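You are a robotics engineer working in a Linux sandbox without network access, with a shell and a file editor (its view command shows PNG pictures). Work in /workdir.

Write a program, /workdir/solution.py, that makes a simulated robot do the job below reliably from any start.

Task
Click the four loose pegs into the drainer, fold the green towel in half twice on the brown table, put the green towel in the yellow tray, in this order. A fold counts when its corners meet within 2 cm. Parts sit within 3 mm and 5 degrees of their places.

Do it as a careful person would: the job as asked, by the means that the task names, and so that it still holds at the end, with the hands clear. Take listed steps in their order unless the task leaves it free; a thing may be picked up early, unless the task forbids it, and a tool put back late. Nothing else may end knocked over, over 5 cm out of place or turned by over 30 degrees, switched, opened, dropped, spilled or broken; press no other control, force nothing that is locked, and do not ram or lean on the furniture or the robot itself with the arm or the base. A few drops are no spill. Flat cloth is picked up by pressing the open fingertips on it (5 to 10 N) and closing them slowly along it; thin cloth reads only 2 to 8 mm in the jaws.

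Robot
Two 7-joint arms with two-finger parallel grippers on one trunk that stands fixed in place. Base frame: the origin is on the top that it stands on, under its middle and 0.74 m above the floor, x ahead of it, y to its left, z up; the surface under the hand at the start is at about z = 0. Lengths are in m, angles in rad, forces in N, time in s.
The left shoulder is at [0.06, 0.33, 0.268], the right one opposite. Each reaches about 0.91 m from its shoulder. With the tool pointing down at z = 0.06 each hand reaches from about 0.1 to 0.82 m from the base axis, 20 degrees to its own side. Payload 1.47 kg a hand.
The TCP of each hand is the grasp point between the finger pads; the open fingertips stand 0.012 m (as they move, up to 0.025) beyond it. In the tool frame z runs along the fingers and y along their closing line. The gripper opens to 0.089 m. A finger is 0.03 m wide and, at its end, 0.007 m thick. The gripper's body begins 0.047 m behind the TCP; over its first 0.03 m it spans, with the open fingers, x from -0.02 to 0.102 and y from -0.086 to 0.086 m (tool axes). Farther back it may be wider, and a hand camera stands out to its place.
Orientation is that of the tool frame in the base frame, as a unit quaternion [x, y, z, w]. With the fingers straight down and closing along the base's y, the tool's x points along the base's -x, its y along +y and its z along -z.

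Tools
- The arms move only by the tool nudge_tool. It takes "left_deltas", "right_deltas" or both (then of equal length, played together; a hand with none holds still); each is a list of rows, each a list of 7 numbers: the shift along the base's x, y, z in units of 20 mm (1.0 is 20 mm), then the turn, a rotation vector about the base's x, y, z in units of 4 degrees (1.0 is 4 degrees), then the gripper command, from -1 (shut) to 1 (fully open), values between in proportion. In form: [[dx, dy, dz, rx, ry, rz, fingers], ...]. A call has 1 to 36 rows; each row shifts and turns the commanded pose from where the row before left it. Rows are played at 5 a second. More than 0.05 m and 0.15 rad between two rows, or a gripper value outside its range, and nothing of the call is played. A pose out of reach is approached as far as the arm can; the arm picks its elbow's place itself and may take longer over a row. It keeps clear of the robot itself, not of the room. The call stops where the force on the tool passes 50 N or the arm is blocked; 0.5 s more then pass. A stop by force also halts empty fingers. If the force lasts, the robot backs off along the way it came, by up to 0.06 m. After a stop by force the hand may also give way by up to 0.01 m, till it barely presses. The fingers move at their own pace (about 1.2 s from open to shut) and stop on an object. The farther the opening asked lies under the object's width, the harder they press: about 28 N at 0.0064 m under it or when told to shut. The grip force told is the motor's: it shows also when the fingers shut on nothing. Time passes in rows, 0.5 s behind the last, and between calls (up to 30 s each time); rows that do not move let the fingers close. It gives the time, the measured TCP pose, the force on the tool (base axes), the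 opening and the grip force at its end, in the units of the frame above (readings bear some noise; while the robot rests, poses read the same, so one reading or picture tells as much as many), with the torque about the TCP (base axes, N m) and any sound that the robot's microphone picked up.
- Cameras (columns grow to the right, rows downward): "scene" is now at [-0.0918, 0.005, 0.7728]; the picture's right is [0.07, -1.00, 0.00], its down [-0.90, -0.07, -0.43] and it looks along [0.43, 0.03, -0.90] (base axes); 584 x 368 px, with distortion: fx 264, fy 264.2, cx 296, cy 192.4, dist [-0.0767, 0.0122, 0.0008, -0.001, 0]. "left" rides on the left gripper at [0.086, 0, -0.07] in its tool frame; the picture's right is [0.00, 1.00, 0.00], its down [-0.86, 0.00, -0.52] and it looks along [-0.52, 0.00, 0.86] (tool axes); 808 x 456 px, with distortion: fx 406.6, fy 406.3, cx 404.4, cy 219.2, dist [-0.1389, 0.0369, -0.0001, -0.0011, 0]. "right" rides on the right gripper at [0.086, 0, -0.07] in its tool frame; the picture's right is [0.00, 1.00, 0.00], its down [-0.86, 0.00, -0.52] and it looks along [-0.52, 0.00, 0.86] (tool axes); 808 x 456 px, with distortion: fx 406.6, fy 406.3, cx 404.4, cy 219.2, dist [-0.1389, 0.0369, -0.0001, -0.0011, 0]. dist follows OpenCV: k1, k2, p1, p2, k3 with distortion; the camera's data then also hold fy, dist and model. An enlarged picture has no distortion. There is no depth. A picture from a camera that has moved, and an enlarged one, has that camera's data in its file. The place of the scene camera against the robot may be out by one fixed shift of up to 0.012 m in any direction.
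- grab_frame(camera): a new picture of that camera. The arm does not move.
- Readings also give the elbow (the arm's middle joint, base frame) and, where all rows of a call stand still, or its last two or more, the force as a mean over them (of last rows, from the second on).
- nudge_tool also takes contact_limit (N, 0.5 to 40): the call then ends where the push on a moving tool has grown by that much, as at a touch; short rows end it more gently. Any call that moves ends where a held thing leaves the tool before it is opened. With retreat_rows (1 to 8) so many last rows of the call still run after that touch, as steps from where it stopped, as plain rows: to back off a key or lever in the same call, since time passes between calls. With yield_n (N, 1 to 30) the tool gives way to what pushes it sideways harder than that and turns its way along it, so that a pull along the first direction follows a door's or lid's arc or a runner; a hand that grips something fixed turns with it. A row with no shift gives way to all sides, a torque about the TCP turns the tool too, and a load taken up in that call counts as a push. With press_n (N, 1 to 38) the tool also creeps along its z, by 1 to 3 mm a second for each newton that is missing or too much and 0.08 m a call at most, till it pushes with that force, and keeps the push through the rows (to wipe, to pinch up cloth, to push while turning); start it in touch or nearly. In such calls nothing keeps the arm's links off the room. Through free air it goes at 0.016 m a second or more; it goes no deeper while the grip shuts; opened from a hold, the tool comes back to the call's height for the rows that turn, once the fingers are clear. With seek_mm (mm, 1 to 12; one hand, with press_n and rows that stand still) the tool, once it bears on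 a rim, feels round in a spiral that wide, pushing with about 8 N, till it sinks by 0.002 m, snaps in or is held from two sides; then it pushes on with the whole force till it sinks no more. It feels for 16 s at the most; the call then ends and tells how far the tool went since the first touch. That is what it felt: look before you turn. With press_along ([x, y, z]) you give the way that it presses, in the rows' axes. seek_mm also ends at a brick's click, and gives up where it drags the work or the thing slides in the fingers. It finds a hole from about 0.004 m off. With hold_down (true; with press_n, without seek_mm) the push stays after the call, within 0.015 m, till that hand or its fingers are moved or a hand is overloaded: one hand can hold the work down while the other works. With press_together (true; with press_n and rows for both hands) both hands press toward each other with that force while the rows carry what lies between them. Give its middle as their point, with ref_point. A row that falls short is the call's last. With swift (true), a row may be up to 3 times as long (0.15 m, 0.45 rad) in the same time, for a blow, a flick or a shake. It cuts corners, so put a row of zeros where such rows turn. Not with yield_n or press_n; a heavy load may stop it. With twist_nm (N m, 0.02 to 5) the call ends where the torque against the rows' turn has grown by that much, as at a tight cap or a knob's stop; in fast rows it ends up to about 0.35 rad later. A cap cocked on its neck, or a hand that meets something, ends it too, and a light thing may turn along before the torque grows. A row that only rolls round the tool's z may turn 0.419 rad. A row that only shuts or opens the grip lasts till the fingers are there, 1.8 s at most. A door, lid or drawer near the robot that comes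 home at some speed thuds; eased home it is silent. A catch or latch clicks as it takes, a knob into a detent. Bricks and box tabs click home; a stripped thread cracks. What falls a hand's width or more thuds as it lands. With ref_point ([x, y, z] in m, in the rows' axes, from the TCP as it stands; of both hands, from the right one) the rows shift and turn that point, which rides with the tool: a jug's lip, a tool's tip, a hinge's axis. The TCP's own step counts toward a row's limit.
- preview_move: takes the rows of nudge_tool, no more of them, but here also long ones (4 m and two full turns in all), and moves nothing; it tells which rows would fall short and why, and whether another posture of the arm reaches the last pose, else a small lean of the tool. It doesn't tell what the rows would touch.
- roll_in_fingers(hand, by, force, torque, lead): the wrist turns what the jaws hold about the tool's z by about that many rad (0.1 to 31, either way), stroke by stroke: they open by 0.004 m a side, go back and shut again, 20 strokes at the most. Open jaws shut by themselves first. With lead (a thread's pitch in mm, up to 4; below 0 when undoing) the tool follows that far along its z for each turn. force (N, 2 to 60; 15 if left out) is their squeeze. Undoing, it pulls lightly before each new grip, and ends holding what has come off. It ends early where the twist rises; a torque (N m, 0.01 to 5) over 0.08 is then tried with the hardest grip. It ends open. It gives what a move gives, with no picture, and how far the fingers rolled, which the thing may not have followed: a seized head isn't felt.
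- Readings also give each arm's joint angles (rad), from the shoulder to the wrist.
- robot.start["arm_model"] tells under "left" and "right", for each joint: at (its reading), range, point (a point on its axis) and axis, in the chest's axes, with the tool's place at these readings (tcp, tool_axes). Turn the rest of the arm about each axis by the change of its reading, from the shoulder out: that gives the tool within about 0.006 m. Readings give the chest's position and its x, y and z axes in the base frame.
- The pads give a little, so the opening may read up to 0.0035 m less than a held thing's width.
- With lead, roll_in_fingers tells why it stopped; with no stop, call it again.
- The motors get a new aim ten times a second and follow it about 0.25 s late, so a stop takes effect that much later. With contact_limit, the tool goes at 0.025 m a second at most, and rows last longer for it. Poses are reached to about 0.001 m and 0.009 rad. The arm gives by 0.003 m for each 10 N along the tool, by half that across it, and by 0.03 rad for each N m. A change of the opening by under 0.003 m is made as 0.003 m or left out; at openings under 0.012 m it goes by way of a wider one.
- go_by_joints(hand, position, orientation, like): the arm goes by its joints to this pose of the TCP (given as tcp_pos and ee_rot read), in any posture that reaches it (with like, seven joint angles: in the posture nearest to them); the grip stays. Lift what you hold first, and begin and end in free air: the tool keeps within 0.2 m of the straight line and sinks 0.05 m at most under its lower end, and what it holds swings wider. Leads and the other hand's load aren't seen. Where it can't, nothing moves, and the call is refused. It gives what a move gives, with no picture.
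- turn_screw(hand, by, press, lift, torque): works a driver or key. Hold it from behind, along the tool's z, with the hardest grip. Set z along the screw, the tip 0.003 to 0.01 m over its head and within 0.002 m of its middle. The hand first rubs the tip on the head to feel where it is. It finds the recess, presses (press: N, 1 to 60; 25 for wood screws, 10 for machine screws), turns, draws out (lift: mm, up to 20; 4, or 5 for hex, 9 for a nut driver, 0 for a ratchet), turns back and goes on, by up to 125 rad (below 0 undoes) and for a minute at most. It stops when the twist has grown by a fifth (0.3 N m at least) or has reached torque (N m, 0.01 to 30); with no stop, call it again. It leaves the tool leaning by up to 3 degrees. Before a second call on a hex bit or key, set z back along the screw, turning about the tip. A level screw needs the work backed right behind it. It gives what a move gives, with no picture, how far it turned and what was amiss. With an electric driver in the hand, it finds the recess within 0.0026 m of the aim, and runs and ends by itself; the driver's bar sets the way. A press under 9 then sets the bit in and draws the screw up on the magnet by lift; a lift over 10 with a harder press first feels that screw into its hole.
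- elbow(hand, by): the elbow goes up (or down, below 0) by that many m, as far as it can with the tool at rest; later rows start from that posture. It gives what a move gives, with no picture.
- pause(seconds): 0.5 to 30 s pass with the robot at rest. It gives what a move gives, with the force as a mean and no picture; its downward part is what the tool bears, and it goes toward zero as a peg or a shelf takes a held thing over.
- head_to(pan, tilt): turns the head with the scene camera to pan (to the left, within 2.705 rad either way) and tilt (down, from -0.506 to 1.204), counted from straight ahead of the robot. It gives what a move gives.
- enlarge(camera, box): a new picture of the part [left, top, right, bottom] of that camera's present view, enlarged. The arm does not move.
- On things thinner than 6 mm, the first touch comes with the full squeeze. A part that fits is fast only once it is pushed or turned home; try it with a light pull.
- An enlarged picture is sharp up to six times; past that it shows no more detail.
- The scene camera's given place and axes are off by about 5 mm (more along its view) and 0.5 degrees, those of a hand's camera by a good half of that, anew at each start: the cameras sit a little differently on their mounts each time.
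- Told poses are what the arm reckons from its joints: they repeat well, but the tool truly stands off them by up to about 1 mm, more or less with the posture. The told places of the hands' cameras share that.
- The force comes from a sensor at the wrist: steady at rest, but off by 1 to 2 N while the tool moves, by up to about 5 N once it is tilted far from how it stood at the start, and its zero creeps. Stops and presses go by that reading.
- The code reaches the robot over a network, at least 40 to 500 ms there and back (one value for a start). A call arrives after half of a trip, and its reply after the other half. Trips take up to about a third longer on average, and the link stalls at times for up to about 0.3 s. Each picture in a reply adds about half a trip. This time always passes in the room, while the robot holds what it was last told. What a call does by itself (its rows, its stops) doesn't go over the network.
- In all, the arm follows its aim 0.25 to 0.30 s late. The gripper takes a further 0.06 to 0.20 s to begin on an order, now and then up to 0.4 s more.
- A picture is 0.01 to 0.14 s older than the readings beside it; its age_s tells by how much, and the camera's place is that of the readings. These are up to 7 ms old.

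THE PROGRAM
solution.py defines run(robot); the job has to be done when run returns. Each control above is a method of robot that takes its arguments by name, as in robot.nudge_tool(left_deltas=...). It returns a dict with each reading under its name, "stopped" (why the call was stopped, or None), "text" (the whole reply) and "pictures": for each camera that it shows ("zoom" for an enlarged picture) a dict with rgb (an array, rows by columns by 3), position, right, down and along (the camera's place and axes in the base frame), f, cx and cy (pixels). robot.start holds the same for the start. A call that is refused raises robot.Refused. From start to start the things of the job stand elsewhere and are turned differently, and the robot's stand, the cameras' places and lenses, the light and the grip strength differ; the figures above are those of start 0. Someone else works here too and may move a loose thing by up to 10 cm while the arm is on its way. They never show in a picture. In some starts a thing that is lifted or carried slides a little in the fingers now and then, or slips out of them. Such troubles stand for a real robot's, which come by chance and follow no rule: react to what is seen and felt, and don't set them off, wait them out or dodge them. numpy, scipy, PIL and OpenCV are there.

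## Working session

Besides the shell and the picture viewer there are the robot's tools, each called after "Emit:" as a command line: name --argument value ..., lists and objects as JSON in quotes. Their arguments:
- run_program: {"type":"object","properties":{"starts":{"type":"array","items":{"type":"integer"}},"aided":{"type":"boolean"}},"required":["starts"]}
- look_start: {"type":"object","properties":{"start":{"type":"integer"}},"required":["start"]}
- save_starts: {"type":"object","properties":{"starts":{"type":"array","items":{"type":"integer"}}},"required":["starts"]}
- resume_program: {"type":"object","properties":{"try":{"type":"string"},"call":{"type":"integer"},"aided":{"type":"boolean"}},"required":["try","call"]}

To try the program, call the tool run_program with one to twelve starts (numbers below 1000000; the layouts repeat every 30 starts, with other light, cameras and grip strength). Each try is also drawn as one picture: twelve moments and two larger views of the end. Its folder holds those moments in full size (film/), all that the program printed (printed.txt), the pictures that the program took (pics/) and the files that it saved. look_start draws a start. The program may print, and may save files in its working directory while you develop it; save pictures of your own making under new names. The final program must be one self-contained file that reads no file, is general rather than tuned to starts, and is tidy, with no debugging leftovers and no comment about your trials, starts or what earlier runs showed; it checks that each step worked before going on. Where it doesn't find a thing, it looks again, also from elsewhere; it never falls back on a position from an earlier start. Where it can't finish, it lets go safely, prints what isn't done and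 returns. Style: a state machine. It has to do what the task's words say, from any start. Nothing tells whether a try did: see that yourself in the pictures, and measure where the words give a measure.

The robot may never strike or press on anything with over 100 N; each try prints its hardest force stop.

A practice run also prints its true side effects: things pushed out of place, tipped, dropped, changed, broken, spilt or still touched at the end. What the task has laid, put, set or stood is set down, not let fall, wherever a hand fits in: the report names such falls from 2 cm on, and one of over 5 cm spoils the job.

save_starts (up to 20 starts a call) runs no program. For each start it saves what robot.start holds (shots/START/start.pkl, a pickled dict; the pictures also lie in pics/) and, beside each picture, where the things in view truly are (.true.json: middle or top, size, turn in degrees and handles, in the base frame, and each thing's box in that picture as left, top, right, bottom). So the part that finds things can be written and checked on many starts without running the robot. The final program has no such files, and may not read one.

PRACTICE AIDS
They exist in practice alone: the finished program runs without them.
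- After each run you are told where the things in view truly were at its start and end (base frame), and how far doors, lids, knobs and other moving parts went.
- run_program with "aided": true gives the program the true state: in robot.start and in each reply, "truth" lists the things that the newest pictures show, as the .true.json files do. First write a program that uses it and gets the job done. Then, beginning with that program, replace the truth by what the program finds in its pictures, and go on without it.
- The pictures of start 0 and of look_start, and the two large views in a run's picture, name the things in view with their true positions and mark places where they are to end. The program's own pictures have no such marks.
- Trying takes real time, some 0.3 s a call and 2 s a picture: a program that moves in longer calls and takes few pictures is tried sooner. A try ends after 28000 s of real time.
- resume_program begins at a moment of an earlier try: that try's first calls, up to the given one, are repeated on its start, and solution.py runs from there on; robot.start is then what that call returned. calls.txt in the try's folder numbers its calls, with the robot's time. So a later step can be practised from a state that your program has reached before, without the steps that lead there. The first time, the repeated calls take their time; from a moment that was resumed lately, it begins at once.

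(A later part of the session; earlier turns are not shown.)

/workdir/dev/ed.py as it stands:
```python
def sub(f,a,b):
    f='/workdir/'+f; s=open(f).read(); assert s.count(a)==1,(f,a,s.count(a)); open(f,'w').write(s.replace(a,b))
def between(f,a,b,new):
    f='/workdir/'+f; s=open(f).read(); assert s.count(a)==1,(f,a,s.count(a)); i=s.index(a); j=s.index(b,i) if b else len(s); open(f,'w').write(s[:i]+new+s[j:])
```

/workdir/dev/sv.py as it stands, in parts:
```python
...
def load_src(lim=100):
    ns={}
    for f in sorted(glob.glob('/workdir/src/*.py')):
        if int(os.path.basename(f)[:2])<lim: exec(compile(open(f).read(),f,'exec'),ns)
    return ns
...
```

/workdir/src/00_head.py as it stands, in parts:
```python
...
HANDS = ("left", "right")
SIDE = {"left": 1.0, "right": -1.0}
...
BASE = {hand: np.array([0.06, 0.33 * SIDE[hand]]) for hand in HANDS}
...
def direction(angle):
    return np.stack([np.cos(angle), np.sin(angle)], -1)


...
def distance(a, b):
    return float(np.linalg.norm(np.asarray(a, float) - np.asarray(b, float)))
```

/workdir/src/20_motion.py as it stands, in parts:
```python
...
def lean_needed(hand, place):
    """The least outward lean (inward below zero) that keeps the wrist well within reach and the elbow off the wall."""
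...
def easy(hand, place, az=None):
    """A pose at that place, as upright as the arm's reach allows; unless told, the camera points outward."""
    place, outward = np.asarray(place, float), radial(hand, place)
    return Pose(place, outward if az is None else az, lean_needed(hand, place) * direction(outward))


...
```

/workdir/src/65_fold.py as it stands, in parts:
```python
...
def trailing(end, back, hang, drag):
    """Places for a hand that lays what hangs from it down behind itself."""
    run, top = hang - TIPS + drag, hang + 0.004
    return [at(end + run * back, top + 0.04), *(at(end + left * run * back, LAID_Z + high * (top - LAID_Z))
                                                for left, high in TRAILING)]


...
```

```bash
cd /workdir/dev && cat > /tmp/k.py <<'EOF'
from sv import *
ns=load_src(); globals().update(ns)
for far in (.435,.46):
  for mid,side in ((-.2,-1),(-.1,1),(0,1),(.08,1),(.14,1),(.25,1),(.32,1)):
    tc=np.array([far-.092,mid+side*.36]); half=np.array([0,.17,0]); end=tc+(.055,-side*(.13-.036+.016+.17))
    out=[]
    for h in HANDS:
        p=trailing(end,direction(np.pi),.149,.065)[1]+SIDE[h]*half; e=easy(h,p)
        out.append(f'{h} {np.round(p,3)} r {distance(p[:2],BASE[h]):.3f} lean {np.degrees(lean_needed(h,p)):.0f}')
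    print(far,mid,*out)
EOF
python /tmp/k.py 2>&1 || PYTHONPATH=. python /tmp/k.py; grep -h "plan" ../runs/06[34]*/log.txt | cut -c1-140
```

```text
Traceback (most recent call last):
  File "/tmp/k.py", line 1, in <module>
    from sv import *
ModuleNotFoundError: No module named 'sv'
c104 t128 v23 plan 0.46 0.135 tray ([0.319,0.352] 0.04981 [0.26,0.2]) -> [0.368,0.495]
c153 t221 v31 plan 0.46 0.135 tray ([0.368,0.496] 1.576 [0.26,0.2]) -> [0.368,0.495]
c107 t175 v23 plan 0.46 -0.195 tray ([0.294,-0.475] 0.4587 [0.26,0.2]) -> [0.368,-0.555]
c169 t320 v32 plan 0.46 -0.195 tray ([0.369,-0.554] 1.566 [0.26,0.2]) -> [0.368,-0.555]
c203 t396 v38 plan 0.46 -0.195 tray ([0.369,-0.553] 1.566 [0.26,0.2]) -> [0.368,-0.555]
c104 t146 v23 plan 0.4376 0.275 tray ([0.153,0.532] 2.982 [0.26,0.2]) -> [0.3456,0.635]
c112 t136 v24 plan 0.46 -0.02 tray ([0.284,0.048] 0.1396 [0.26,0.2]) -> [0.368,0.34]
c254 t386 v47 plan 0.46 -0.02 tray ([0.368,0.341] 1.566 [0.26,0.2]) -> [0.368,0.34]
c349 t544 v67 plan 0.46 -0.02 tray ([0.368,0.341] 1.566 [0.26,0.2]) -> [0.368,0.34]
c104 t150 v23 plan 0.4406 0.315 tray ([0.214,0.543] 0.3591 [0.26,0.2]) -> [0.3486,0.675]
c147 t250 v30 plan 0.4406 0.315 tray ([0.35,0.677] 1.566 [0.26,0.2]) -> [0.3486,0.675]
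c181 t320 v36 plan 0.4406 0.315 tray ([0.35,0.677] 1.576 [0.26,0.2]) -> [0.3486,0.675]
c214 t386 v42 plan 0.4406 0.315 tray ([0.35,0.676] 1.566 [0.26,0.2]) -> [0.3486,0.675]
c246 t452 v48 plan 0.4406 0.315 tray ([0.35,0.675] 1.566 [0.26,0.2]) -> [0.3486,0.675]
c278 t522 v54 plan 0.4406 0.315 tray ([0.35,0.676] 1.566 [0.26,0.2]) -> [0.3486,0.675]
c104 t135 v23 plan 0.46 -0.02 tray ([0.26,0.089] 2.872 [0.26,0.2]) -> [0.368,0.34]
c189 t308 v37 plan 0.46 -0.02 tray ([0.369,0.343] 1.566 [0.26,0.2]) -> [0.368,0.34]
c264 t452 v50 plan 0.46 -0.02 tray ([0.369,0.343] 1.566 [0.26,0.2]) -> [0.368,0.34]
c311 t542 v58 plan 0.46 -0.02 tray ([0.369,0.342] 1.576 [0.26,0.2]) -> [0.368,0.34]
c112 t159 v24 plan 0.4376 0.23 tray ([0.234,0.526] 0.1496 [0.26,0.2]) -> [0.3456,0.59]
c299 t548 v61 plan 0.4376 0.23 tray ([0.345,0.592] 1.576 [0.26,0.2]) -> [0.3456,0.59]
c106 t126 v23 plan 0.46 -0.2 tray ([0.291,-0.442] 0.2593 [0.26,0.2]) -> [0.368,-0.56]
c338 t543 v71 plan 0.46 -0.2 tray ([0.366,-0.562] 1.566 [0.26,0.2]) -> [0.368,-0.56]
c345 t550 v74 plan 0.46 -0.2 tray ([0.366,-0.562] 1.566 [0.26,0.2]) -> [0.368,-0.56]
c352 t556 v77 plan 0.46 -0.2 tray ([0.366,-0.562] 1.566 [0.26,0.2]) -> [0.368,-0.56]
c104 t130 v23 plan 0.46 -0.08 tray ([0.226,0.017] 0.07981 [0.26,0.2]) -> [0.368,0.28]
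c311 t489 v66 plan 0.46 -0.08 tray ([0.368,0.281] 1.576 [0.26,0.2]) -> [0.368,0.28]
c385 t629 v79 plan 0.46 -0.08 tray ([0.368,0.281] 1.576 [0.26,0.2]) -> [0.368,0.28]
c104 t127 v23 plan 0.46 2.776e-16 tray ([0.247,0.103] 0.1496 [0.26,0.2]) -> [0.368,0.36]
c233 t349 v49 plan 0.46 2.776e-16 tray ([0.368,0.361] 1.576 [0.26,0.2]) -> [0.368,0.36]
c237 t352 v50 plan 0.46 2.776e-16 tray ([0.368,0.361] 1.576 [0.26,0.2]) -> [0.368,0.36]
c241 t354 v51 plan 0.46 2.776e-16 tray ([0.368,0.361] 1.576 [0.26,0.2]) -> [0.368,0.36]
c245 t357 v52 plan 0.46 2.776e-16 tray ([0.368,0.361] 1.576 [0.26,0.2]) -> [0.368,0.36]
c249 t360 v53 plan 0.46 2.776e-16 tray ([0.368,0.361] 1.576 [0.26,0.2]) -> [0.368,0.36]
c253 t362 v54 plan 0.46 2.776e-16 tray ([0.368,0.361] 1.576 [0.26,0.2]) -> [0.368,0.36]
c257 t365 v55 plan 0.46 2.776e-16 tray ([0.368,0.361] 1.576 [0.26,0.2]) -> [0.368,0.36]
c261 t368 v56 plan 0.46 2.776e-16 tray ([0.368,0.361] 1.576 [0.26,0.2]) -> [0.368,0.36]
c265 t370 v57 plan 0.46 2.776e-16 tray ([0.368,0.361] 1.576 [0.26,0.2]) -> [0.368,0.36]
c269 t373 v58 plan 0.46 2.776e-16 tray ([0.368,0.361] 1.576 [0.26,0.2]) -> [0.368,0.36]
c273 t376 v59 plan 0.46 2.776e-16 tray ([0.368,0.361] 1.576 [0.26,0.2]) -> [0.368,0.36]
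c277 t378 v60 plan 0.46 2.776e-16 tray ([0.368,0.361] 1.576 [0.26,0.2]) -> [0.368,0.36]
c281 t381 v61 plan 0.46 2.776e-16 tray ([0.368,0.361] 1.576 [0.26,0.2]) -> [0.368,0.36]
c104 t178 v23 plan 0.46 -0.095 tray ([0.289,-0.294] 2.573 [0.26,0.2]) -> [0.368,-0.455]
c316 t666 v63 plan 0.46 -0.095 tray ([0.368,-0.455] 1.576 [0.26,0.2]) -> [0.368,-0.455]
c320 t670 v64 plan 0.46 -0.095 tray ([0.368,-0.455] 1.576 [0.26,0.2]) -> [0.368,-0.455]
c324 t675 v65 plan 0.46 -0.095 tray ([0.368,-0.455] 1.576 [0.26,0.2]) -> [0.368,-0.455]
c328 t680 v66 plan 0.46 -0.095 tray ([0.368,-0.455] 1.576 [0.26,0.2]) -> [0.368,-0.455]
c332 t684 v67 plan 0.46 -0.095 tray ([0.368,-0.455] 1.576 [0.26,0.2]) -> [0.368,-0.455]
c336 t689 v68 plan 0.46 -0.095 tray ([0.368,-0.455] 1.576 [0.26,0.2]) -> [0.368,-0.455]
c340 t693 v69 plan 0.46 -0.095 tray ([0.368,-0.455] 1.576 [0.26,0.2]) -> [0.368,-0.455]
c344 t698 v70 plan 0.46 -0.095 tray ([0.368,-0.455] 1.576 [0.26,0.2]) -> [0.368,-0.455]
c348 t703 v71 plan 0.46 -0.095 tray ([0.368,-0.455] 1.576 [0.26,0.2]) -> [0.368,-0.455]
c352 t708 v72 plan 0.46 -0.095 tray ([0.368,-0.455] 1.576 [0.26,0.2]) -> [0.368,-0.455]
c356 t712 v73 plan 0.46 -0.095 tray ([0.368,-0.455] 1.576 [0.26,0.2]) -> [0.368,-0.455]
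c360 t717 v74 plan 0.46 -0.095 tray ([0.368,-0.455] 1.576 [0.26,0.2]) -> [0.368,-0.455]
c364 t721 v75 plan 0.46 -0.095 tray ([0.368,-0.455] 1.576 [0.26,0.2]) -> [0.368,-0.455]
c104 t119 v23 plan 0.46 0.07 tray ([0.3048,0.3365] 2.831 [0.26,0.2]) -> [0.368,0.43]
c160 t225 v31 plan 0.46 0.07 tray ([0.3695,0.43] 1.567 [0.26,0.2]) -> [0.368,0.43]
c200 t299 v38 plan 0.46 0.07 tray ([0.3695,0.43] 1.567 [0.26,0.2]) -> [0.368,0.43]
c241 t380 v45 plan 0.46 0.07 tray ([0.3695,0.43] 1.567 [0.26,0.2]) -> [0.368,0.43]
c104 t136 v23 plan 0.46 0.135 tray ([0.3193,0.3542] 0.03856 [0.26,0.2]) -> [0.368,0.495]
c238 t390 v45 plan 0.46 0.135 tray ([0.368,0.4973] 1.567 [0.26,0.2]) -> [0.368,0.495]
c367 t626 v68 plan 0.46 0.135 tray ([0.368,0.4965] 1.567 [0.26,0.2]) -> [0.368,0.495]
c484 t825 v90 plan 0.46 0.135 tray ([0.368,0.4973] 1.567 [0.26,0.2]) -> [0.368,0.495]
c117 t131 v24 plan 0.46 -0.2 tray ([0.2943,-0.4755] 0.4574 [0.26,0.2]) -> [0.368,-0.56]
c244 t346 v45 plan 0.46 -0.2 tray ([0.3652,-0.561] 1.573 [0.26,0.2]) -> [0.368,-0.56]
c356 t529 v65 plan 0.46 -0.2 tray ([0.3673,-0.561] 1.567 [0.26,0.2]) -> [0.368,-0.56]
c104 t160 v23 plan 0.4376 0.275 tray ([0.1537,0.5325] 2.977 [0.26,0.2]) -> [0.3456,0.635]
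c104 t156 v23 plan 0.4376 -0.11 tray ([0.248,0.0585] 3.091 [0.26,0.2]) -> [0.3456,0.25]
c104 t142 v23 plan 0.4391 0.315 tray ([0.2117,0.5428] 0.3616 [0.26,0.2]) -> [0.3471,0.675]
c263 t468 v48 plan 0.4391 0.315 tray ([0.348,0.6738] 1.561 [0.26,0.2]) -> [0.3471,0.675]
c349 t645 v62 plan 0.4391 0.315 tray ([0.348,0.6738] 1.561 [0.26,0.2]) -> [0.3471,0.675]
c390 t726 v69 plan 0.4391 0.315 tray ([0.348,0.6738] 1.561 [0.26,0.2]) -> [0.3471,0.675]
c438 t823 v81 plan 0.4391 0.315 tray ([0.348,0.6738] 1.561 [0.26,0.2]) -> [0.3471,0.675]
c105 t143 v23 plan 0.46 -0.095 tray ([0.2713,-0.4477] 2.971 [0.26,0.2]) -> [0.368,-0.455]
c229 t377 v44 plan 0.46 -0.095 tray ([0.368,-0.4545] 1.568 [0.26,0.2]) -> [0.368,-0.455]
c357 t604 v67 plan 0.46 -0.095 tray ([0.368,-0.4542] 1.567 [0.26,0.2]) -> [0.368,-0.455]
c106 t145 v23 plan 0.46 -0.195 tray ([0.2915,-0.4375] 0.2594 [0.26,0.2]) -> [0.368,-0.555]
c367 t642 v74 plan 0.46 -0.195 tray ([0.3703,-0.5515] 1.574 [0.26,0.2]) -> [0.368,-0.555]
c405 t720 v81 plan 0.46 -0.195 tray ([0.3702,-0.5507] 1.581 [0.26,0.2]) -> [0.368,-0.555]
c454 t820 v90 plan 0.46 -0.195 tray ([0.3702,-0.55] 1.574 [0.26,0.2]) -> [0.368,-0.555]
c114 t163 v24 plan 0.4391 -0.065 tray ([0.2303,0.1127] 0.546 [0.26,0.2]) -> [0.3471,0.295]
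c302 t556 v56 plan 0.4391 -0.065 tray ([0.346,0.2935] 1.574 [0.26,0.2]) -> [0.3471,0.295]
c104 t149 v23 plan 0.46 2.776e-16 tray ([0.2235,0.122] 0.1834 [0.26,0.2]) -> [0.368,0.36]
c105 t156 v23 plan 0.46 -0.1 tray ([0.29,-0.3932] 0.4376 [0.26,0.2]) -> [0.368,-0.46]
c272 t495 v52 plan 0.46 -0.1 tray ([0.3688,-0.46] 1.567 [0.26,0.2]) -> [0.368,-0.46]
c393 t721 v73 plan 0.46 -0.1 tray ([0.3695,-0.4622] 1.567 [0.26,0.2]) -> [0.368,-0.46]
c104 t162 v23 plan 0.4391 0.3 tray ([0.1452,0.5528] 0.07606 [0.26,0.2]) -> [0.3471,0.66]
c152 t290 v31 plan 0.4391 0.3 tray ([0.348,0.6588] 1.567 [0.26,0.2]) -> [0.3471,0.66]
c233 t480 v44 plan 0.4391 0.3 tray ([0.348,0.658] 1.567 [0.26,0.2]) -> [0.3471,0.66]
c394 t852 v69 plan 0.4391 0.3 tray ([0.348,0.658] 1.567 [0.26,0.2]) -> [0.3471,0.66]Traceback (most recent call last):
  File "/tmp/k.py", line 2, in <module>
    ns=load_src(); globals().update(ns)
  File "/workdir/dev/sv.py", line 6, in load_src
    if int(os.path.basename(f)[:2])<lim: exec(compile(open(f).read(),f,'exec'),ns)
                                         ~~~~^^^^^^^^^^^^^^^^^^^^^^^^^^^^^^^^^^^^^
  File "/workdir/src/00_head.py", line 7, in <module>
    import cv2
ModuleNotFoundError: No module named 'cv2'
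```

```bash
cd /workdir/dev && cat sv.py | head -12; sed -i 's/load_src()/load_src(70)/' /tmp/k.py; PYTHONPATH=.:$PYTHONPATH python /tmp/k.py 2>&1 | tail -15
```

```text
import pickle,glob,json,sys,os
sys.path.insert(0,'/workdir/dev')
def load_src(lim=100):
    ns={}
    for f in sorted(glob.glob('/workdir/src/*.py')):
        if int(os.path.basename(f)[:2])<lim: exec(compile(open(f).read(),f,'exec'),ns)
    return ns
def surveys(pat='014'):
    out={}
    for d in glob.glob(f'/workdir/runs/{pat}_start*'):
        if os.path.exists(d+'/survey.pkl'): out[int(d.split('start')[-1])]=pickle.load(open(d+'/survey.pkl','rb'))
    return dict(sorted(out.items()))
0.435 -0.2 left [ 0.209 -0.11   0.153] r 0.465 lean 0 right [ 0.209 -0.45   0.153] r 0.191 lean -18
0.435 -0.1 left [0.209 0.15  0.153] r 0.234 lean -8 right [ 0.209 -0.19   0.153] r 0.204 lean -14
0.435 0 left [0.209 0.25  0.153] r 0.169 lean -22 right [ 0.209 -0.09   0.153] r 0.282 lean 0
0.435 0.08 left [0.209 0.33  0.153] r 0.149 lean -26 right [ 0.209 -0.01   0.153] r 0.353 lean 0
0.435 0.14 left [0.209 0.39  0.153] r 0.161 lean -24 right [0.209 0.05  0.153] r 0.408 lean 0
0.435 0.25 left [0.209 0.5   0.153] r 0.226 lean -10 right [0.209 0.16  0.153] r 0.512 lean 0
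0.435 0.32 left [0.209 0.57  0.153] r 0.282 lean 0 right [0.209 0.23  0.153] r 0.579 lean 0
0.46 -0.2 left [ 0.234 -0.11   0.153] r 0.473 lean 0 right [ 0.234 -0.45   0.153] r 0.211 lean -14
0.46 -0.1 left [0.234 0.15  0.153] r 0.250 lean -4 right [ 0.234 -0.19   0.153] r 0.223 lean -10
0.46 0 left [0.234 0.25  0.153] r 0.192 lean -18 right [ 0.234 -0.09   0.153] r 0.296 lean 0
0.46 0.08 left [0.234 0.33  0.153] r 0.174 lean -22 right [ 0.234 -0.01   0.153] r 0.364 lean 0
0.46 0.14 left [0.234 0.39  0.153] r 0.184 lean -20 right [0.234 0.05  0.153] r 0.418 lean 0
0.46 0.25 left [0.234 0.5   0.153] r 0.243 lean -6 right [0.234 0.16  0.153] r 0.520 lean 0
0.46 0.32 left [0.234 0.57  0.153] r 0.296 lean 0 right [0.234 0.23  0.153] r 0.586 lean 0
```

```bash
cd /workdir && sed -n 1,40p dev/sq.py
```

```text
# sq.py RUN: one line of states per try
import re,glob,sys
for f in sorted(glob.glob(f'/workdir/runs/{sys.argv[1]}*/log.txt')):
    out=[]; on=False
    for l in open(f):
        p=l.split()
        if len(p)<5: continue
        if p[3]=='state':
            on|=p[4] in('make_room','size_up','take_corner')
            if on: out.append(dict(put_down='PD',fold_once='F1',fold_twice='F2',make_room='room',size_up='SZ',take_corner='C',take_tail='T',open_up='O',take_ear='E').get(p[4],p[4])+(f'[{p[2]}]' if len(sys.argv)>2 else ''))
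        elif p[3]=='SETBACK': out.append('!'+'_'.join(p[4:9])+'!')
        elif on and p[3]=='nipped': out.append('w'+'/'.join(f'{float(x)*1000:.1f}' for x in re.search(r' w \((.*?)\)',l)[1].split()))
        elif on and p[3]=='corner': out.append('h' if 'True)' in l else 'n' if 'False)' in l else 'none')
        elif on and p[3]=='stretch': out.append(f's{float(p[4])*1000:.0f}')
        elif 'Traceback' in l: out.append('CRASH')
    print(f.split('/')[-2][9:],' '.join(out))
```

Emit:
run_program --starts '[270,271,272,274,275,276,278,280,281,284,286,297]' --aided true

```text
start 270: the program ran to its end; ended at 304 s after 278 calls; force stops 0; side effects: none; picture: runs/065_start270/film.png
truly, at the start (base frame, m): drainer peg middle [0.432, -0.254, 0.061], turned 55.0 degrees; drainer peg middle [0.391, -0.226, 0.061], turned 55.0 degrees; drainer peg middle [0.461, -0.213, 0.061], turned 55.0 degrees; drainer peg middle [0.42, -0.185, 0.061], turned 55.0 degrees; green towel middle [0.278, -0.026, 0.02], its own corners [[0.373, -0.005, 0.001], [0.283, 0.02, 0.001], [0.146, -0.044, 0.001], [0.229, -0.017, 0.025]], 19% lying open; brown table top [0.165, 0.03, 0.0], turned -90.0 degrees; yellow tray top [0.305, 0.338, 0.004], turned -108.0 degrees; peg block middle [0.426, -0.22, 0.01], turned 55.0 degrees; glassware drainer middle [0.225, -0.255, 0.064], turned 90.0 degrees; yellow tray middle [0.305, 0.338, 0.011], turned 72.0 degrees
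truly, at the end (base frame, m): drainer peg middle [0.329, -0.107, 0.008], turned -127.0 degrees; drainer peg middle [0.281, -0.284, 0.073], turned 51.0 degrees; drainer peg middle [0.225, -0.284, 0.073], turned 56.0 degrees; drainer peg middle [0.225, -0.226, 0.073], turned 66.0 degrees; green towel middle [0.278, -0.026, 0.02], its own corners [[0.373, -0.005, 0.001], [0.283, 0.02, 0.001], [0.146, -0.044, 0.001], [0.228, -0.016, 0.025]], 19% lying open; brown table top [0.165, 0.03, 0.0], turned -90.0 degrees; yellow tray top [0.305, 0.338, 0.004], turned -108.0 degrees; yellow tray middle [0.305, 0.338, 0.011], turned 72.0 degrees; peg block middle [0.426, -0.22, 0.01], turned 55.0 degrees; glassware drainer middle [0.225, -0.255, 0.064], turned 90.0 degrees
setback: the peg does not stand in its socket
setback: the block is no longer where it was
setback: the block is no longer where it was
setback: no peg was found
setback: no peg was found
setback: no peg was found
setback: no peg was found
setback: no peg was found
setback: no peg was found
setback: no peg was found
setback: no peg was found
setback: no peg was found
setback: no peg was found
setback: no peg was found
setback: no peg was found
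not done: the pegs are not all clicked into the drainer; the towel does not lie folded twice in the tray

start 271: the program ran to its end; ended at 529 s after 317 calls; force stops 0; side effects: none; picture: runs/065_start271/film.png
truly, at the start (base frame, m): drainer peg middle [0.461, -0.168, 0.061], turned 85.0 degrees; drainer peg middle [0.411, -0.164, 0.061], turned 85.0 degrees; drainer peg middle [0.465, -0.118, 0.061], turned 85.0 degrees; drainer peg middle [0.415, -0.114, 0.061], turned 85.0 degrees; green towel middle [0.237, 0.003, 0.02], its own corners [[0.327, 0.04, 0.001], [0.231, 0.059, 0.001], [0.118, -0.018, 0.001], [0.187, 0.055, 0.01]], 20% lying open; brown table top [0.165, 0.03, 0.0], turned -90.0 degrees; yellow tray top [0.319, 0.352, 0.004], turned -87.0 degrees; peg block middle [0.438, -0.141, 0.01], turned 85.0 degrees; glassware drainer middle [0.225, -0.255, 0.064], turned 90.0 degrees; yellow tray middle [0.319, 0.352, 0.011], turned 93.0 degrees
truly, at the end (base frame, m): drainer peg middle [0.225, -0.284, 0.073], turned 90.0 degrees; drainer peg middle [0.281, -0.226, 0.073], turned 86.0 degrees; drainer peg middle [0.281, -0.284, 0.073], turned 69.0 degrees; drainer peg middle [0.225, -0.226, 0.073], turned 76.0 degrees; green towel middle [0.322, 0.356, 0.007], its own corners [[0.232, 0.415, 0.011], [0.226, 0.415, 0.009], [0.226, 0.412, 0.008], [0.228, 0.409, 0.006]], 27% lying open; brown table top [0.165, 0.03, 0.0], turned -90.0 degrees; yellow tray top [0.329, 0.353, 0.004], turned -87.0 degrees; peg block middle [0.438, -0.141, 0.01], turned 85.0 degrees; glassware drainer middle [0.225, -0.255, 0.064], turned 90.0 degrees; yellow tray middle [0.329, 0.353, 0.011], turned 93.0 degrees
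done

start 272: the program ran to its end; ended at 893 s after 429 calls; force stops 0; side effects: none; picture: runs/065_start272/film.png
truly, at the start (base frame, m): drainer peg middle [0.431, -0.255, 0.061], turned 120.0 degrees; drainer peg middle [0.388, -0.28, 0.061], turned 120.0 degrees; drainer peg middle [0.405, -0.212, 0.061], turned 120.0 degrees; drainer peg middle [0.362, -0.237, 0.061], turned 120.0 degrees; green towel middle [0.22, -0.112, 0.022], its own corners [[0.316, -0.079, 0.001], [0.226, -0.064, 0.001], [0.108, -0.104, 0.001], [0.167, -0.091, 0.032]], 17% lying open; brown table top [0.165, -0.07, 0.0], turned -90.0 degrees; yellow tray top [0.329, 0.293, 0.004], turned -102.0 degrees; peg block middle [0.397, -0.246, 0.01], turned 120.0 degrees; glassware drainer middle [0.225, -0.355, 0.064], turned 90.0 degrees; yellow tray middle [0.329, 0.293, 0.011], turned 78.0 degrees
truly, at the end (base frame, m): drainer peg middle [0.225, -0.326, 0.073], turned 108.0 degrees; drainer peg middle [0.28, -0.326, 0.073], turned 111.0 degrees; drainer peg middle [0.225, -0.384, 0.073], turned 84.0 degrees; drainer peg middle [0.281, -0.384, 0.073], turned 90.0 degrees; green towel middle [0.322, 0.036, 0.003], its own corners [[0.451, -0.142, 0.001], [0.275, -0.138, 0.003], [0.302, 0.195, 0.003], [0.428, 0.169, 0.005]], 69% lying open; brown table top [0.165, -0.07, 0.0], turned -90.0 degrees; yellow tray top [0.339, 0.291, 0.004], turned -102.0 degrees; peg block middle [0.396, -0.246, 0.01], turned 120.0 degrees; glassware drainer middle [0.225, -0.355, 0.064], turned 90.0 degrees; yellow tray middle [0.339, 0.291, 0.011], turned 78.0 degrees
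setback: the towel's end does not lie on the tray's rim
not done: the towel does not lie folded twice in the tray

start 274: the program ran to its end; ended at 814 s after 530 calls; force stops 0; side effects: none; picture: runs/065_start274/film.png
truly, at the start (base frame, m): drainer peg middle [0.025, 0.147, 0.061], turned -104.0 degrees; drainer peg middle [0.074, 0.134, 0.061], turned -104.0 degrees; drainer peg middle [0.013, 0.098, 0.061], turned -104.0 degrees; drainer peg middle [0.061, 0.086, 0.061], turned -104.0 degrees; green towel middle [0.142, -0.173, 0.021], its own corners [[0.047, -0.173, 0.001], [0.126, -0.221, 0.001], [0.262, -0.211, 0.001], [0.193, -0.211, 0.024]], 20% lying open; brown table top [0.285, -0.18, 0.0], turned 90.0 degrees; glassware drainer middle [0.225, 0.105, 0.064], turned -90.0 degrees; yellow tray middle [0.294, -0.476, 0.011], turned -64.0 degrees
truly, at the end (base frame, m): drainer peg middle [0.169, 0.076, 0.073], turned -71.0 degrees; drainer peg middle [0.225, 0.134, 0.073], turned -42.0 degrees; drainer peg middle [0.169, 0.134, 0.073], turned -89.0 degrees; drainer peg middle [0.225, 0.076, 0.073], turned -72.0 degrees; green towel middle [0.274, -0.19, 0.008], its own corners [[0.187, -0.021, 0.008], [0.293, -0.07, 0.025], [0.268, -0.386, 0.001], [0.325, -0.34, 0.001]], 38% lying open; brown table top [0.285, -0.18, 0.0], turned 90.0 degrees; yellow tray top [0.303, -0.482, 0.004], turned 116.0 degrees; yellow tray middle [0.303, -0.482, 0.011], turned -64.0 degrees; glassware drainer middle [0.225, 0.105, 0.064], turned -90.0 degrees; peg block middle [0.043, 0.115, 0.01], turned -105.0 degrees
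setback: the towel's end does not lie on the tray's rim
not done: the towel does not lie folded twice in the tray

start 275: the program ran to its end; ended at 860 s after 502 calls; force stops 0; side effects: none; picture: runs/065_start275/film.png
truly, at the start (base frame, m): drainer peg middle [0.024, 0.204, 0.061], turned -99.0 degrees; drainer peg middle [0.073, 0.196, 0.061], turned -99.0 degrees; drainer peg middle [0.015, 0.155, 0.061], turned -99.0 degrees; drainer peg middle [0.065, 0.147, 0.061], turned -99.0 degrees; green towel middle [0.206, 0.015, 0.023], its own corners [[0.101, 0.026, 0.001], [0.182, -0.026, 0.001], [0.337, 0.004, 0.001], [0.233, -0.034, 0.02]], 20% lying open; brown table top [0.285, 0.02, 0.0], turned 90.0 degrees; yellow tray top [0.292, -0.316, 0.004], turned 80.0 degrees; glassware drainer middle [0.225, 0.305, 0.064], turned -90.0 degrees
truly, at the end (base frame, m): drainer peg middle [0.225, 0.335, 0.073], turned 11.0 degrees; drainer peg middle [0.169, 0.277, 0.073], turned -20.0 degrees; drainer peg middle [0.226, 0.276, 0.073], turned -55.0 degrees; green towel middle [0.28, -0.002, 0.008], its own corners [[0.208, 0.158, 0.001], [0.231, 0.103, 0.001], [0.256, -0.19, 0.032], [0.248, -0.192, 0.012]], 39% lying open; brown table top [0.285, 0.02, 0.0], turned 90.0 degrees; yellow tray top [0.302, -0.316, 0.004], turned 80.0 degrees; yellow tray middle [0.302, -0.316, 0.011], turned -100.0 degrees; glassware drainer middle [0.225, 0.305, 0.064], turned -90.0 degrees
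setback: the towel in the tray is not neatly folded
not done: the towel does not lie folded twice in the tray

start 276: the program ran to its end; ended at 823 s after 386 calls; force stops 0; side effects: none; picture: runs/065_start276/film.png
truly, at the start (base frame, m): drainer peg middle [0.405, -0.026, 0.061], turned 102.0 degrees; drainer peg middle [0.356, -0.037, 0.061], turned 102.0 degrees; drainer peg middle [0.394, 0.023, 0.061], turned 102.0 degrees; drainer peg middle [0.345, 0.012, 0.061], turned 102.0 degrees; green towel middle [0.267, 0.178, 0.022], its own corners [[0.361, 0.233, 0.001], [0.278, 0.245, 0.001], [0.163, 0.209, 0.001], [0.224, 0.197, 0.033]], 21% lying open; brown table top [0.115, 0.18, 0.0], turned -90.0 degrees; peg block middle [0.375, -0.007, 0.01], turned 102.0 degrees; glassware drainer middle [0.175, -0.105, 0.064], turned 90.0 degrees
truly, at the end (base frame, m): drainer peg middle [0.175, -0.134, 0.073], turned 121.0 degrees; drainer peg middle [0.175, -0.076, 0.073], turned 124.0 degrees; drainer peg middle [0.231, -0.076, 0.073], turned 111.0 degrees; drainer peg middle [0.231, -0.134, 0.073], turned 99.0 degrees; green towel middle [0.296, 0.28, 0.008], its own corners [[0.441, 0.109, 0.002], [0.214, 0.132, 0.004], [0.152, 0.436, 0.019], [0.368, 0.357, 0.003]], 67% lying open; brown table top [0.115, 0.18, 0.0], turned -90.0 degrees; yellow tray top [0.157, 0.543, 0.004], turned -99.0 degrees; peg block middle [0.375, -0.007, 0.01], turned 103.0 degrees; glassware drainer middle [0.175, -0.105, 0.064], turned 90.0 degrees; yellow tray middle [0.157, 0.543, 0.011], turned 81.0 degrees
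not done: the towel does not lie folded twice in the tray

start 278: the program ran to its end; ended at 887 s after 521 calls; force stops 0; side effects: none; picture: runs/065_start278/film.png
truly, at the start (base frame, m): drainer peg middle [0.408, -0.569, 0.061], turned 83.0 degrees; drainer peg middle [0.358, -0.562, 0.061], turned 83.0 degrees; drainer peg middle [0.414, -0.519, 0.061], turned 83.0 degrees; drainer peg middle [0.365, -0.513, 0.061], turned 83.0 degrees; green towel middle [0.254, -0.255, 0.021], its own corners [[0.357, -0.202, 0.001], [0.262, -0.198, 0.001], [0.147, -0.242, 0.001], [0.205, -0.242, 0.038]], 19% lying open; brown table top [0.115, -0.27, 0.0], turned -90.0 degrees; yellow tray top [0.248, 0.058, 0.004], turned -93.0 degrees; glassware drainer middle [0.175, -0.555, 0.064], turned 90.0 degrees; yellow tray middle [0.248, 0.058, 0.011], turned 87.0 degrees; peg block middle [0.386, -0.541, 0.01], turned 83.0 degrees
truly, at the end (base frame, m): drainer peg middle [0.175, -0.526, 0.073], turned 57.0 degrees; drainer peg middle [0.231, -0.526, 0.073], turned 71.0 degrees; drainer peg middle [0.175, -0.584, 0.073], turned 43.0 degrees; drainer peg middle [0.231, -0.584, 0.073], turned 56.0 degrees; green towel middle [0.259, 0.049, 0.007], its own corners [[0.347, -0.023, 0.01], [0.328, -0.012, 0.029], [0.346, -0.015, 0.005], [0.343, -0.018, 0.006]], 27% lying open; brown table top [0.115, -0.27, 0.0], turned -90.0 degrees; yellow tray top [0.252, 0.051, 0.004], turned -93.0 degrees; peg block middle [0.386, -0.541, 0.01], turned 83.0 degrees; glassware drainer middle [0.175, -0.555, 0.064], turned 90.0 degrees; yellow tray middle [0.252, 0.051, 0.011], turned 87.0 degrees
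setback: the towel slipped out
setback: stopped in row 3 (left hand): the arm was blocked; the commanded pose is now the measured one
done

start 280: the program ran to its end; ended at 817 s after 427 calls; force stops 0; side effects: none; picture: runs/065_start280/film.png
truly, at the start (base frame, m): drainer peg middle [0.381, 0.004, 0.061], turned 78.0 degrees; drainer peg middle [0.332, 0.014, 0.061], turned 78.0 degrees; drainer peg middle [0.391, 0.053, 0.061], turned 78.0 degrees; drainer peg middle [0.342, 0.063, 0.061], turned 78.0 degrees; green towel middle [0.169, 0.126, 0.025], its own corners [[0.271, 0.174, 0.001], [0.172, 0.179, 0.001], [0.052, 0.09, 0.001], [0.154, 0.174, 0.008]], 18% lying open; brown table top [0.115, 0.18, 0.0], turned -90.0 degrees; peg block middle [0.362, 0.034, 0.01], turned 78.0 degrees; yellow tray middle [0.212, 0.544, 0.011], turned 111.0 degrees
truly, at the end (base frame, m): drainer peg middle [0.231, -0.076, 0.073], turned 58.0 degrees; drainer peg middle [0.175, -0.076, 0.073], turned 80.0 degrees; drainer peg middle [0.231, -0.134, 0.073], turned 48.0 degrees; drainer peg middle [0.175, -0.134, 0.073], turned 46.0 degrees; green towel middle [0.218, 0.296, 0.01], its own corners [[0.341, 0.178, 0.001], [0.294, 0.215, 0.002], [0.264, 0.445, 0.001], [0.115, 0.431, 0.027]], 40% lying open; brown table top [0.115, 0.18, 0.0], turned -90.0 degrees; yellow tray top [0.216, 0.551, 0.004], turned -69.0 degrees; yellow tray middle [0.216, 0.551, 0.011], turned 111.0 degrees; glassware drainer middle [0.175, -0.105, 0.064], turned 90.0 degrees; peg block middle [0.362, 0.034, 0.01], turned 78.0 degrees
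not done: the towel does not lie folded twice in the tray

start 281: the program ran to its end; ended at 812 s after 471 calls; force stops 0; side effects: none; picture: runs/065_start281/film.png
truly, at the start (base frame, m): drainer peg middle [0.451, -0.383, 0.061], turned 69.0 degrees; drainer peg middle [0.405, -0.365, 0.061], turned 69.0 degrees; drainer peg middle [0.469, -0.336, 0.061], turned 69.0 degrees; drainer peg middle [0.423, -0.318, 0.061], turned 69.0 degrees; green towel middle [0.229, -0.167, 0.022], its own corners [[0.331, -0.164, 0.001], [0.246, -0.119, 0.001], [0.11, -0.165, 0.001], [0.204, -0.133, 0.036]], 19% lying open; brown table top [0.165, -0.17, 0.0], turned -90.0 degrees; yellow tray top [0.259, 0.089, 0.004], turned -106.0 degrees; peg block middle [0.437, -0.351, 0.01], turned 69.0 degrees; glassware drainer middle [0.225, -0.455, 0.064], turned 90.0 degrees; yellow tray middle [0.259, 0.089, 0.011], turned 74.0 degrees
truly, at the end (base frame, m): drainer peg middle [0.226, -0.426, 0.073], turned 46.0 degrees; drainer peg middle [0.225, -0.484, 0.073], turned 31.0 degrees; drainer peg middle [0.28, -0.426, 0.073], turned 48.0 degrees; drainer peg middle [0.281, -0.484, 0.073], turned 35.0 degrees; green towel middle [0.368, -0.098, 0.011], its own corners [[0.278, -0.205, 0.013], [0.438, -0.189, 0.001], [0.525, -0.014, 0.01], [0.39, -0.055, 0.038]], 40% lying open; brown table top [0.165, -0.17, 0.0], turned -90.0 degrees; yellow tray top [0.261, 0.08, 0.004], turned -106.0 degrees; peg block middle [0.437, -0.351, 0.01], turned 69.0 degrees; glassware drainer middle [0.225, -0.455, 0.064], turned 90.0 degrees; yellow tray middle [0.261, 0.08, 0.011], turned 74.0 degrees
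setback: the towel's end does not lie on the tray's rim
not done: the towel does not lie folded twice in the tray

start 284: the program ran to its end; ended at 908 s after 464 calls; force stops 0; side effects: none; picture: runs/065_start284/film.png
truly, at the start (base frame, m): drainer peg middle [0.387, -0.091, 0.061], turned 64.0 degrees; drainer peg middle [0.342, -0.069, 0.061], turned 64.0 degrees; drainer peg middle [0.409, -0.046, 0.061], turned 64.0 degrees; drainer peg middle [0.364, -0.024, 0.061], turned 64.0 degrees; green towel middle [0.267, 0.146, 0.023], its own corners [[0.362, 0.146, 0.001], [0.285, 0.2, 0.001], [0.154, 0.177, 0.001], [0.224, 0.198, 0.013]], 20% lying open; brown table top [0.115, 0.18, 0.0], turned -90.0 degrees; peg block middle [0.376, -0.058, 0.01], turned 64.0 degrees; yellow tray middle [0.235, 0.528, 0.011], turned 99.0 degrees; glassware drainer middle [0.175, -0.105, 0.064], turned 90.0 degrees
truly, at the end (base frame, m): drainer peg middle [0.231, -0.134, 0.073], turned 77.0 degrees; drainer peg middle [0.175, -0.134, 0.073], turned 79.0 degrees; drainer peg middle [0.231, -0.075, 0.073], turned 80.0 degrees; drainer peg middle [0.175, -0.076, 0.073], turned 84.0 degrees; green towel middle [0.303, 0.23, 0.002], its own corners [[0.434, 0.043, 0.005], [0.263, 0.047, 0.005], [0.246, 0.417, 0.013], [0.406, 0.416, 0.001]], 79% lying open; brown table top [0.115, 0.18, 0.0], turned -90.0 degrees; yellow tray top [0.242, 0.535, 0.004], turned -81.0 degrees; yellow tray middle [0.242, 0.535, 0.011], turned 99.0 degrees; peg block middle [0.376, -0.058, 0.01], turned 64.0 degrees; glassware drainer middle [0.175, -0.105, 0.064], turned 90.0 degrees
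setback: the towel's end does not lie on the tray's rim
not done: the towel does not lie folded twice in the tray

start 286: the program ran to its end; ended at 862 s after 409 calls; force stops 0; side effects: none; picture: runs/065_start286/film.png
truly, at the start (base frame, m): drainer peg middle [0.461, -0.504, 0.061], turned 83.0 degrees; drainer peg middle [0.411, -0.497, 0.061], turned 83.0 degrees; drainer peg middle [0.467, -0.454, 0.061], turned 83.0 degrees; drainer peg middle [0.417, -0.448, 0.061], turned 83.0 degrees; green towel middle [0.314, -0.308, 0.022], its own corners [[0.411, -0.286, 0.001], [0.339, -0.25, 0.001], [0.203, -0.32, 0.001], [0.254, -0.272, 0.019]], 20% lying open; brown table top [0.165, -0.27, 0.0], turned -90.0 degrees; yellow tray top [0.316, 0.042, 0.004], turned -112.0 degrees; yellow tray middle [0.316, 0.042, 0.011], turned 68.0 degrees; peg block middle [0.439, -0.476, 0.01], turned 83.0 degrees; glassware drainer middle [0.225, -0.555, 0.064], turned 90.0 degrees
truly, at the end (base frame, m): drainer peg middle [0.281, -0.584, 0.073], turned 57.0 degrees; drainer peg middle [0.281, -0.526, 0.073], turned 66.0 degrees; drainer peg middle [0.225, -0.527, 0.073], turned 54.0 degrees; drainer peg middle [0.225, -0.584, 0.073], turned 47.0 degrees; green towel middle [0.285, -0.149, 0.011], its own corners [[0.422, -0.118, 0.001], [0.28, -0.033, 0.047], [0.381, -0.225, 0.001], [0.289, -0.318, 0.001]], 36% lying open; brown table top [0.165, -0.27, 0.0], turned -90.0 degrees; yellow tray top [0.323, 0.034, 0.004], turned -112.0 degrees; peg block middle [0.439, -0.476, 0.01], turned 83.0 degrees; glassware drainer middle [0.225, -0.555, 0.064], turned 90.0 degrees; yellow tray middle [0.323, 0.034, 0.011], turned 68.0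 degrees
not done: the towel does not lie folded twice in the tray

start 297: the program ran to its end; ended at 724 s after 398 calls; force stops 0; side effects: none; picture: runs/065_start297/film.png
truly, at the start (base frame, m): drainer peg middle [0.398, -0.001, 0.061], turned 101.0 degrees; drainer peg middle [0.349, -0.011, 0.061], turned 101.0 degrees; drainer peg middle [0.389, 0.048, 0.061], turned 101.0 degrees; drainer peg middle [0.34, 0.038, 0.061], turned 101.0 degrees; green towel middle [0.197, 0.201, 0.022], its own corners [[0.297, 0.248, 0.001], [0.202, 0.26, 0.001], [0.084, 0.207, 0.002], [0.156, 0.214, 0.037]], 20% lying open; brown table top [0.115, 0.18, 0.0], turned -90.0 degrees; peg block middle [0.369, 0.019, 0.01], turned 101.0 degrees; glassware drainer middle [0.175, -0.105, 0.064], turned 90.0 degrees
truly, at the end (base frame, m): drainer peg middle [0.231, -0.076, 0.073], turned 77.0 degrees; drainer peg middle [0.175, -0.134, 0.073], turned 74.0 degrees; drainer peg middle [0.175, -0.076, 0.073], turned 91.0 degrees; drainer peg middle [0.231, -0.134, 0.073], turned 77.0 degrees; green towel middle [0.143, 0.568, 0.007], its own corners [[0.053, 0.625, 0.014], [0.049, 0.628, 0.014], [0.049, 0.626, 0.007], [0.05, 0.623, 0.005]], 27% lying open; brown table top [0.115, 0.18, 0.0], turned -90.0 degrees; yellow tray top [0.146, 0.565, 0.004], turned -86.0 degrees; glassware drainer middle [0.175, -0.105, 0.064], turned 90.0 degrees; peg block middle [0.369, 0.019, 0.01], turned 101.0 degrees; yellow tray middle [0.146, 0.565, 0.011], turned 94.0 degrees
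done
```

```bash
cd /workdir && python - <<'EOF'
import sys; sys.path.insert(0,'dev')
from ed import *
sub('dev/sq.py',"""out.append('h' if 'True)' in l else 'n' if 'False)' in l else 'none')""","""out.append('none' if 'None' in l else 'n' if ' inf ' in l else 'h%d'%round(1000*float(re.search(r'\\) (\\S+) (true|$)',l)[1])))
        elif on and p[3]=='ironed': out.append('IRON')
        elif on and p[3]=='no': out.append('NOTAIL')
        elif on and p[3]=='far': out.append('f'+('%d'%round(1000*float(re.search(r'\\] \\((\\S+)',l)[1])) if 'true' in l else '?'))
        elif on and p[3]=='overhang': out.append(f'o{float(p[4])*1000:.0f}')""")
EOF
python dev/sq.py 065; cut -c1-200 runs/065_start270/log.txt | sed -n 1,200p | grep -n -B14 -A14 -m1 SETBACK
```

```text
270 !the_peg_does_not_stand! !the_block_is_no_longer! !the_block_is_no_longer! !no_peg_was_found! !no_peg_was_found! !no_peg_was_found! !no_peg_was_found! !no_peg_was_found! !no_peg_was_found! !no_peg_was_found! !no_peg_was_found! !no_peg_was_found! !no_peg_was_found! !no_peg_was_found! !no_peg_was_found!
271 room SZ n w3.6 T n w4.8 O s341 SZ h4 w2.4 T h0 w2.4 O s400 E h0 w2.4 O s351 SZ f0 f0 w2.4/2.4 F1 draw_back o18 o9 F2 o8 carry o23 check_towel towel_done tidy_up
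272 room SZ n w1.9 T h9 IRON h4 w2.5 O s312 E SZ h5 w1.9 T n w2.5 O s382 E h9 IRON h5 w2.5 O s316 SZ h0 w2.5 h0 w2.5 O s350 SZ f0 f2 w2.5/2.5 F1 draw_back o10 F2 o10 carry o2 !the_towel's_end_does_not! PD room SZ h3 w2.5 T h0 w2.5 O s405 E h14 IRON h14 w2.5 O s354
274 room SZ h0 none n w3.9 T n w2.3 O s352 SZ h4 w2.3 h1 w2.3 O s346 SZ f0 f0 w2.3/2.3 F1 draw_back o15 o16 o1 !the_towel's_end_does_not! PD room SZ h0 w2.3 h0 w2.3 O s373 SZ f0 f0 h0 w2.3 h0 w2.3 O s349 SZ f0 f20 IRON f19 h1 w2.3 T h14 IRON h4 w0.0 h2 w0.8 h4 w2.3 O s374 E h3 w2.3 O s360 SZ f15 IRON f2 f0 h3 w2.3 n T h1 w5.1 O s364
275 room SZ n w4.0 T h1 w2.4 O s315 SZ h0 w2.4 T n w1.6 n w3.6 O s385 SZ h0 w2.4 n T n w3.2 O s344 SZ h5 w2.4 h3 w2.4 O s404 SZ h1 w2.4 T h1 w2.4 O s406 E h0 w2.4 O s350 SZ f0 f0 w2.4/2.4 F1 draw_back o16 o11 F2 o10 carry o22 check_towel !the_towel_in_the_tray! PD room SZ none none n w2.8 T h0 w3.2 O s333
276 room SZ n w5.6 T n w2.2 O s333 SZ h1 w2.2 T n w3.3 O s332 SZ h0 w2.2 n T n w3.0 O s384 SZ h2 w2.2 n T n w4.4 O s307 SZ n w8.1 T n w2.2 O s314 SZ n w2.2 T h4 w2.2 O s317
278 room SZ n w5.9 T h0 w2.5 O s300 E SZ n w2.5 T n w2.5 O s402 SZ h0 w2.5 h7 w2.5 O s403 E h1 w2.5 O s347 SZ f0 f1 w2.5/2.5 F1 draw_back o18 o12 F2 o12 !the_towel_slipped_out! PD room SZ h0 w2.5 T h11 IRON h5 w2.5 O s355 SZ f0 f0 h3 w2.5 h0 w2.5 O s348 SZ f9 IRON f1 f0 w2.5/2.5 F1 draw_back o16 o11 F2 o11 carry o24 check_towel towel_done tidy_up !stopped_in_row_3_(left! tidy_up
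280 room SZ n w2.8 T h17 IRON n w5.3 O s360 SZ h0 w2.0 none T n w2.8 O s369 SZ h0 w2.5 h6 w2.5 O s413 E SZ h7 w7.3 T h5 w2.5 O s355 SZ h0 w2.5 T h17 IRON h19 w0.0 h18 w0.0 h18 w3.1 O s360 SZ n w2.8 T h0 w2.5 O s341 E h1 w2.5 O s369
281 room SZ n w3.2 T h2 w2.6 O s380 E h4 w2.6 O s351 SZ f3 f0 w2.6/2.6 F1 draw_back o18 o0 !the_towel's_end_does_not! PD room SZ h0 w2.6 h0 w1.9 O s372 SZ f3 f0 h2 w2.6 h9 IRON h9 w2.6 O s373 SZ h1 w2.9 h12 IRON n T n w4.8 O s279 SZ n w4.8 T n w3.2 O s336 SZ h2 w2.6 T n w2.9 O s378 E h3 w2.6 O s350
284 room SZ n n w2.9 T h15 IRON h16 w2.4 O s334 SZ h1 w2.4 h1 w2.4 O s350 SZ f1 f0 w2.4/2.4 F1 draw_back o20 o-1 !the_towel's_end_does_not! PD room SZ h0 w2.4 T h15 IRON h9 w2.9 O s345 SZ h0 w0.0 n w2.4 T n w3.6 O s359 SZ h0 w2.4 T n w2.9 O s326 SZ h0 w2.4 T n w3.1 O s392 E h0 w2.4 O s351
286 room SZ h23 IRON h0 w2.2 T NOTAIL SZ n w2.9 T n w2.9 O s353 SZ h5 w3.6 T n w6.8 O s310 SZ h4 w2.5 n T n w2.5 O s376 E h0 w2.5 O s350 SZ f0 f22 IRON f22 h0 w2.5 T h6 w7.2 O s375 SZ h1 w3.2 T h5 w2.5 O s395
297 room SZ n w6.5 T NOTAIL SZ n w5.7 T n w2.3 O s336 SZ h6 w2.3 T n w11.8 O s365 SZ h0 w2.3 h0 w2.3 O s341 SZ f0 f0 h2 w2.7 h1 w2.3 O s349 SZ f0 f0 w2.3/2.3 F1 draw_back o14 o13 F2 o12 carry o24 check_towel towel_done tidy_up
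21-c51 t56 v14 drainer 0.3612 [0.0008,0.]
22-c54 t59 v15 socket [0.2248,-0.2259] 0.4652 held 0.09225 0
23-c54 t59 v15 state seat_peg 113
24-c56 t62 v15 first [0.0013,0.0008,0.0139] 
25-c57 t79 v15 seek [0.,0.,0.0118]  0662, -0.3669, 0.535]
26-right joints allow a turn about the tool's z of: [3.84, -4.189]
27-the right tool went since the first touch: [0.0024, 0.0061, -0.0019]
28-chest position: [0.0, -0.0002, 0.2682]
29-chest axes: [[1.0, 0.0, 0.0001], [0.0, 1.0, -0.0001], [-0.0001, 0.0001, 1.0]]
30-head pan, tilt: [0.0, 1.122]
31-c58 t81 v15 press 17 [0.0032,0.0022,0.0114] 
32-c59 t83 v15 press 23 [0.0001,0.0001,0.0086] 
33-c62 t87 v15 state press_peg 165
34-c65 t88 v16 standing [0.2317,-0.2212] 0.1467
35:c65 t88 v16 SETBACK the peg does not stand in its socket
36-c65 t88 v16 state clear_peg_hand 169
37-c66 t88 v17   TRUTH [[0.373,-0.005,0.001],[0.283,0.02,0.001],[0.146,-0.044,0.001],[0.228,-0.016,0.025]] open 0.19 top 0.06 tcp ([0.4203,0.2804,0.3802] [0.2292,-0.219,0.21])
38-c68 t90 v17 state survey 172
39-c77 t97 v22 state fetch_peg 191
40-c80 t103 v23 block 0.6714 2
41-c83 t105 v24 peg [0.4199,-0.1854] 0.5187 -15
42-c87 t112 v24 state aim_peg 216
43-c90 t113 v25 drainer 0.3566 [0.,0.]
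44-c93 t115 v26 socket [0.2248,-0.2263] 0.4708 held 0.09175 0
45-c93 t115 v26 state seat_peg 225
46-c95 t119 v26 first [0.0008,0.0006,0.0075] 
47-c96 t121 v26 heard snap
48-c96 t121 v26 press 17 [0.0016,0.0009,0.001] snap
49-c99 t125 v26 state next_peg 248
```

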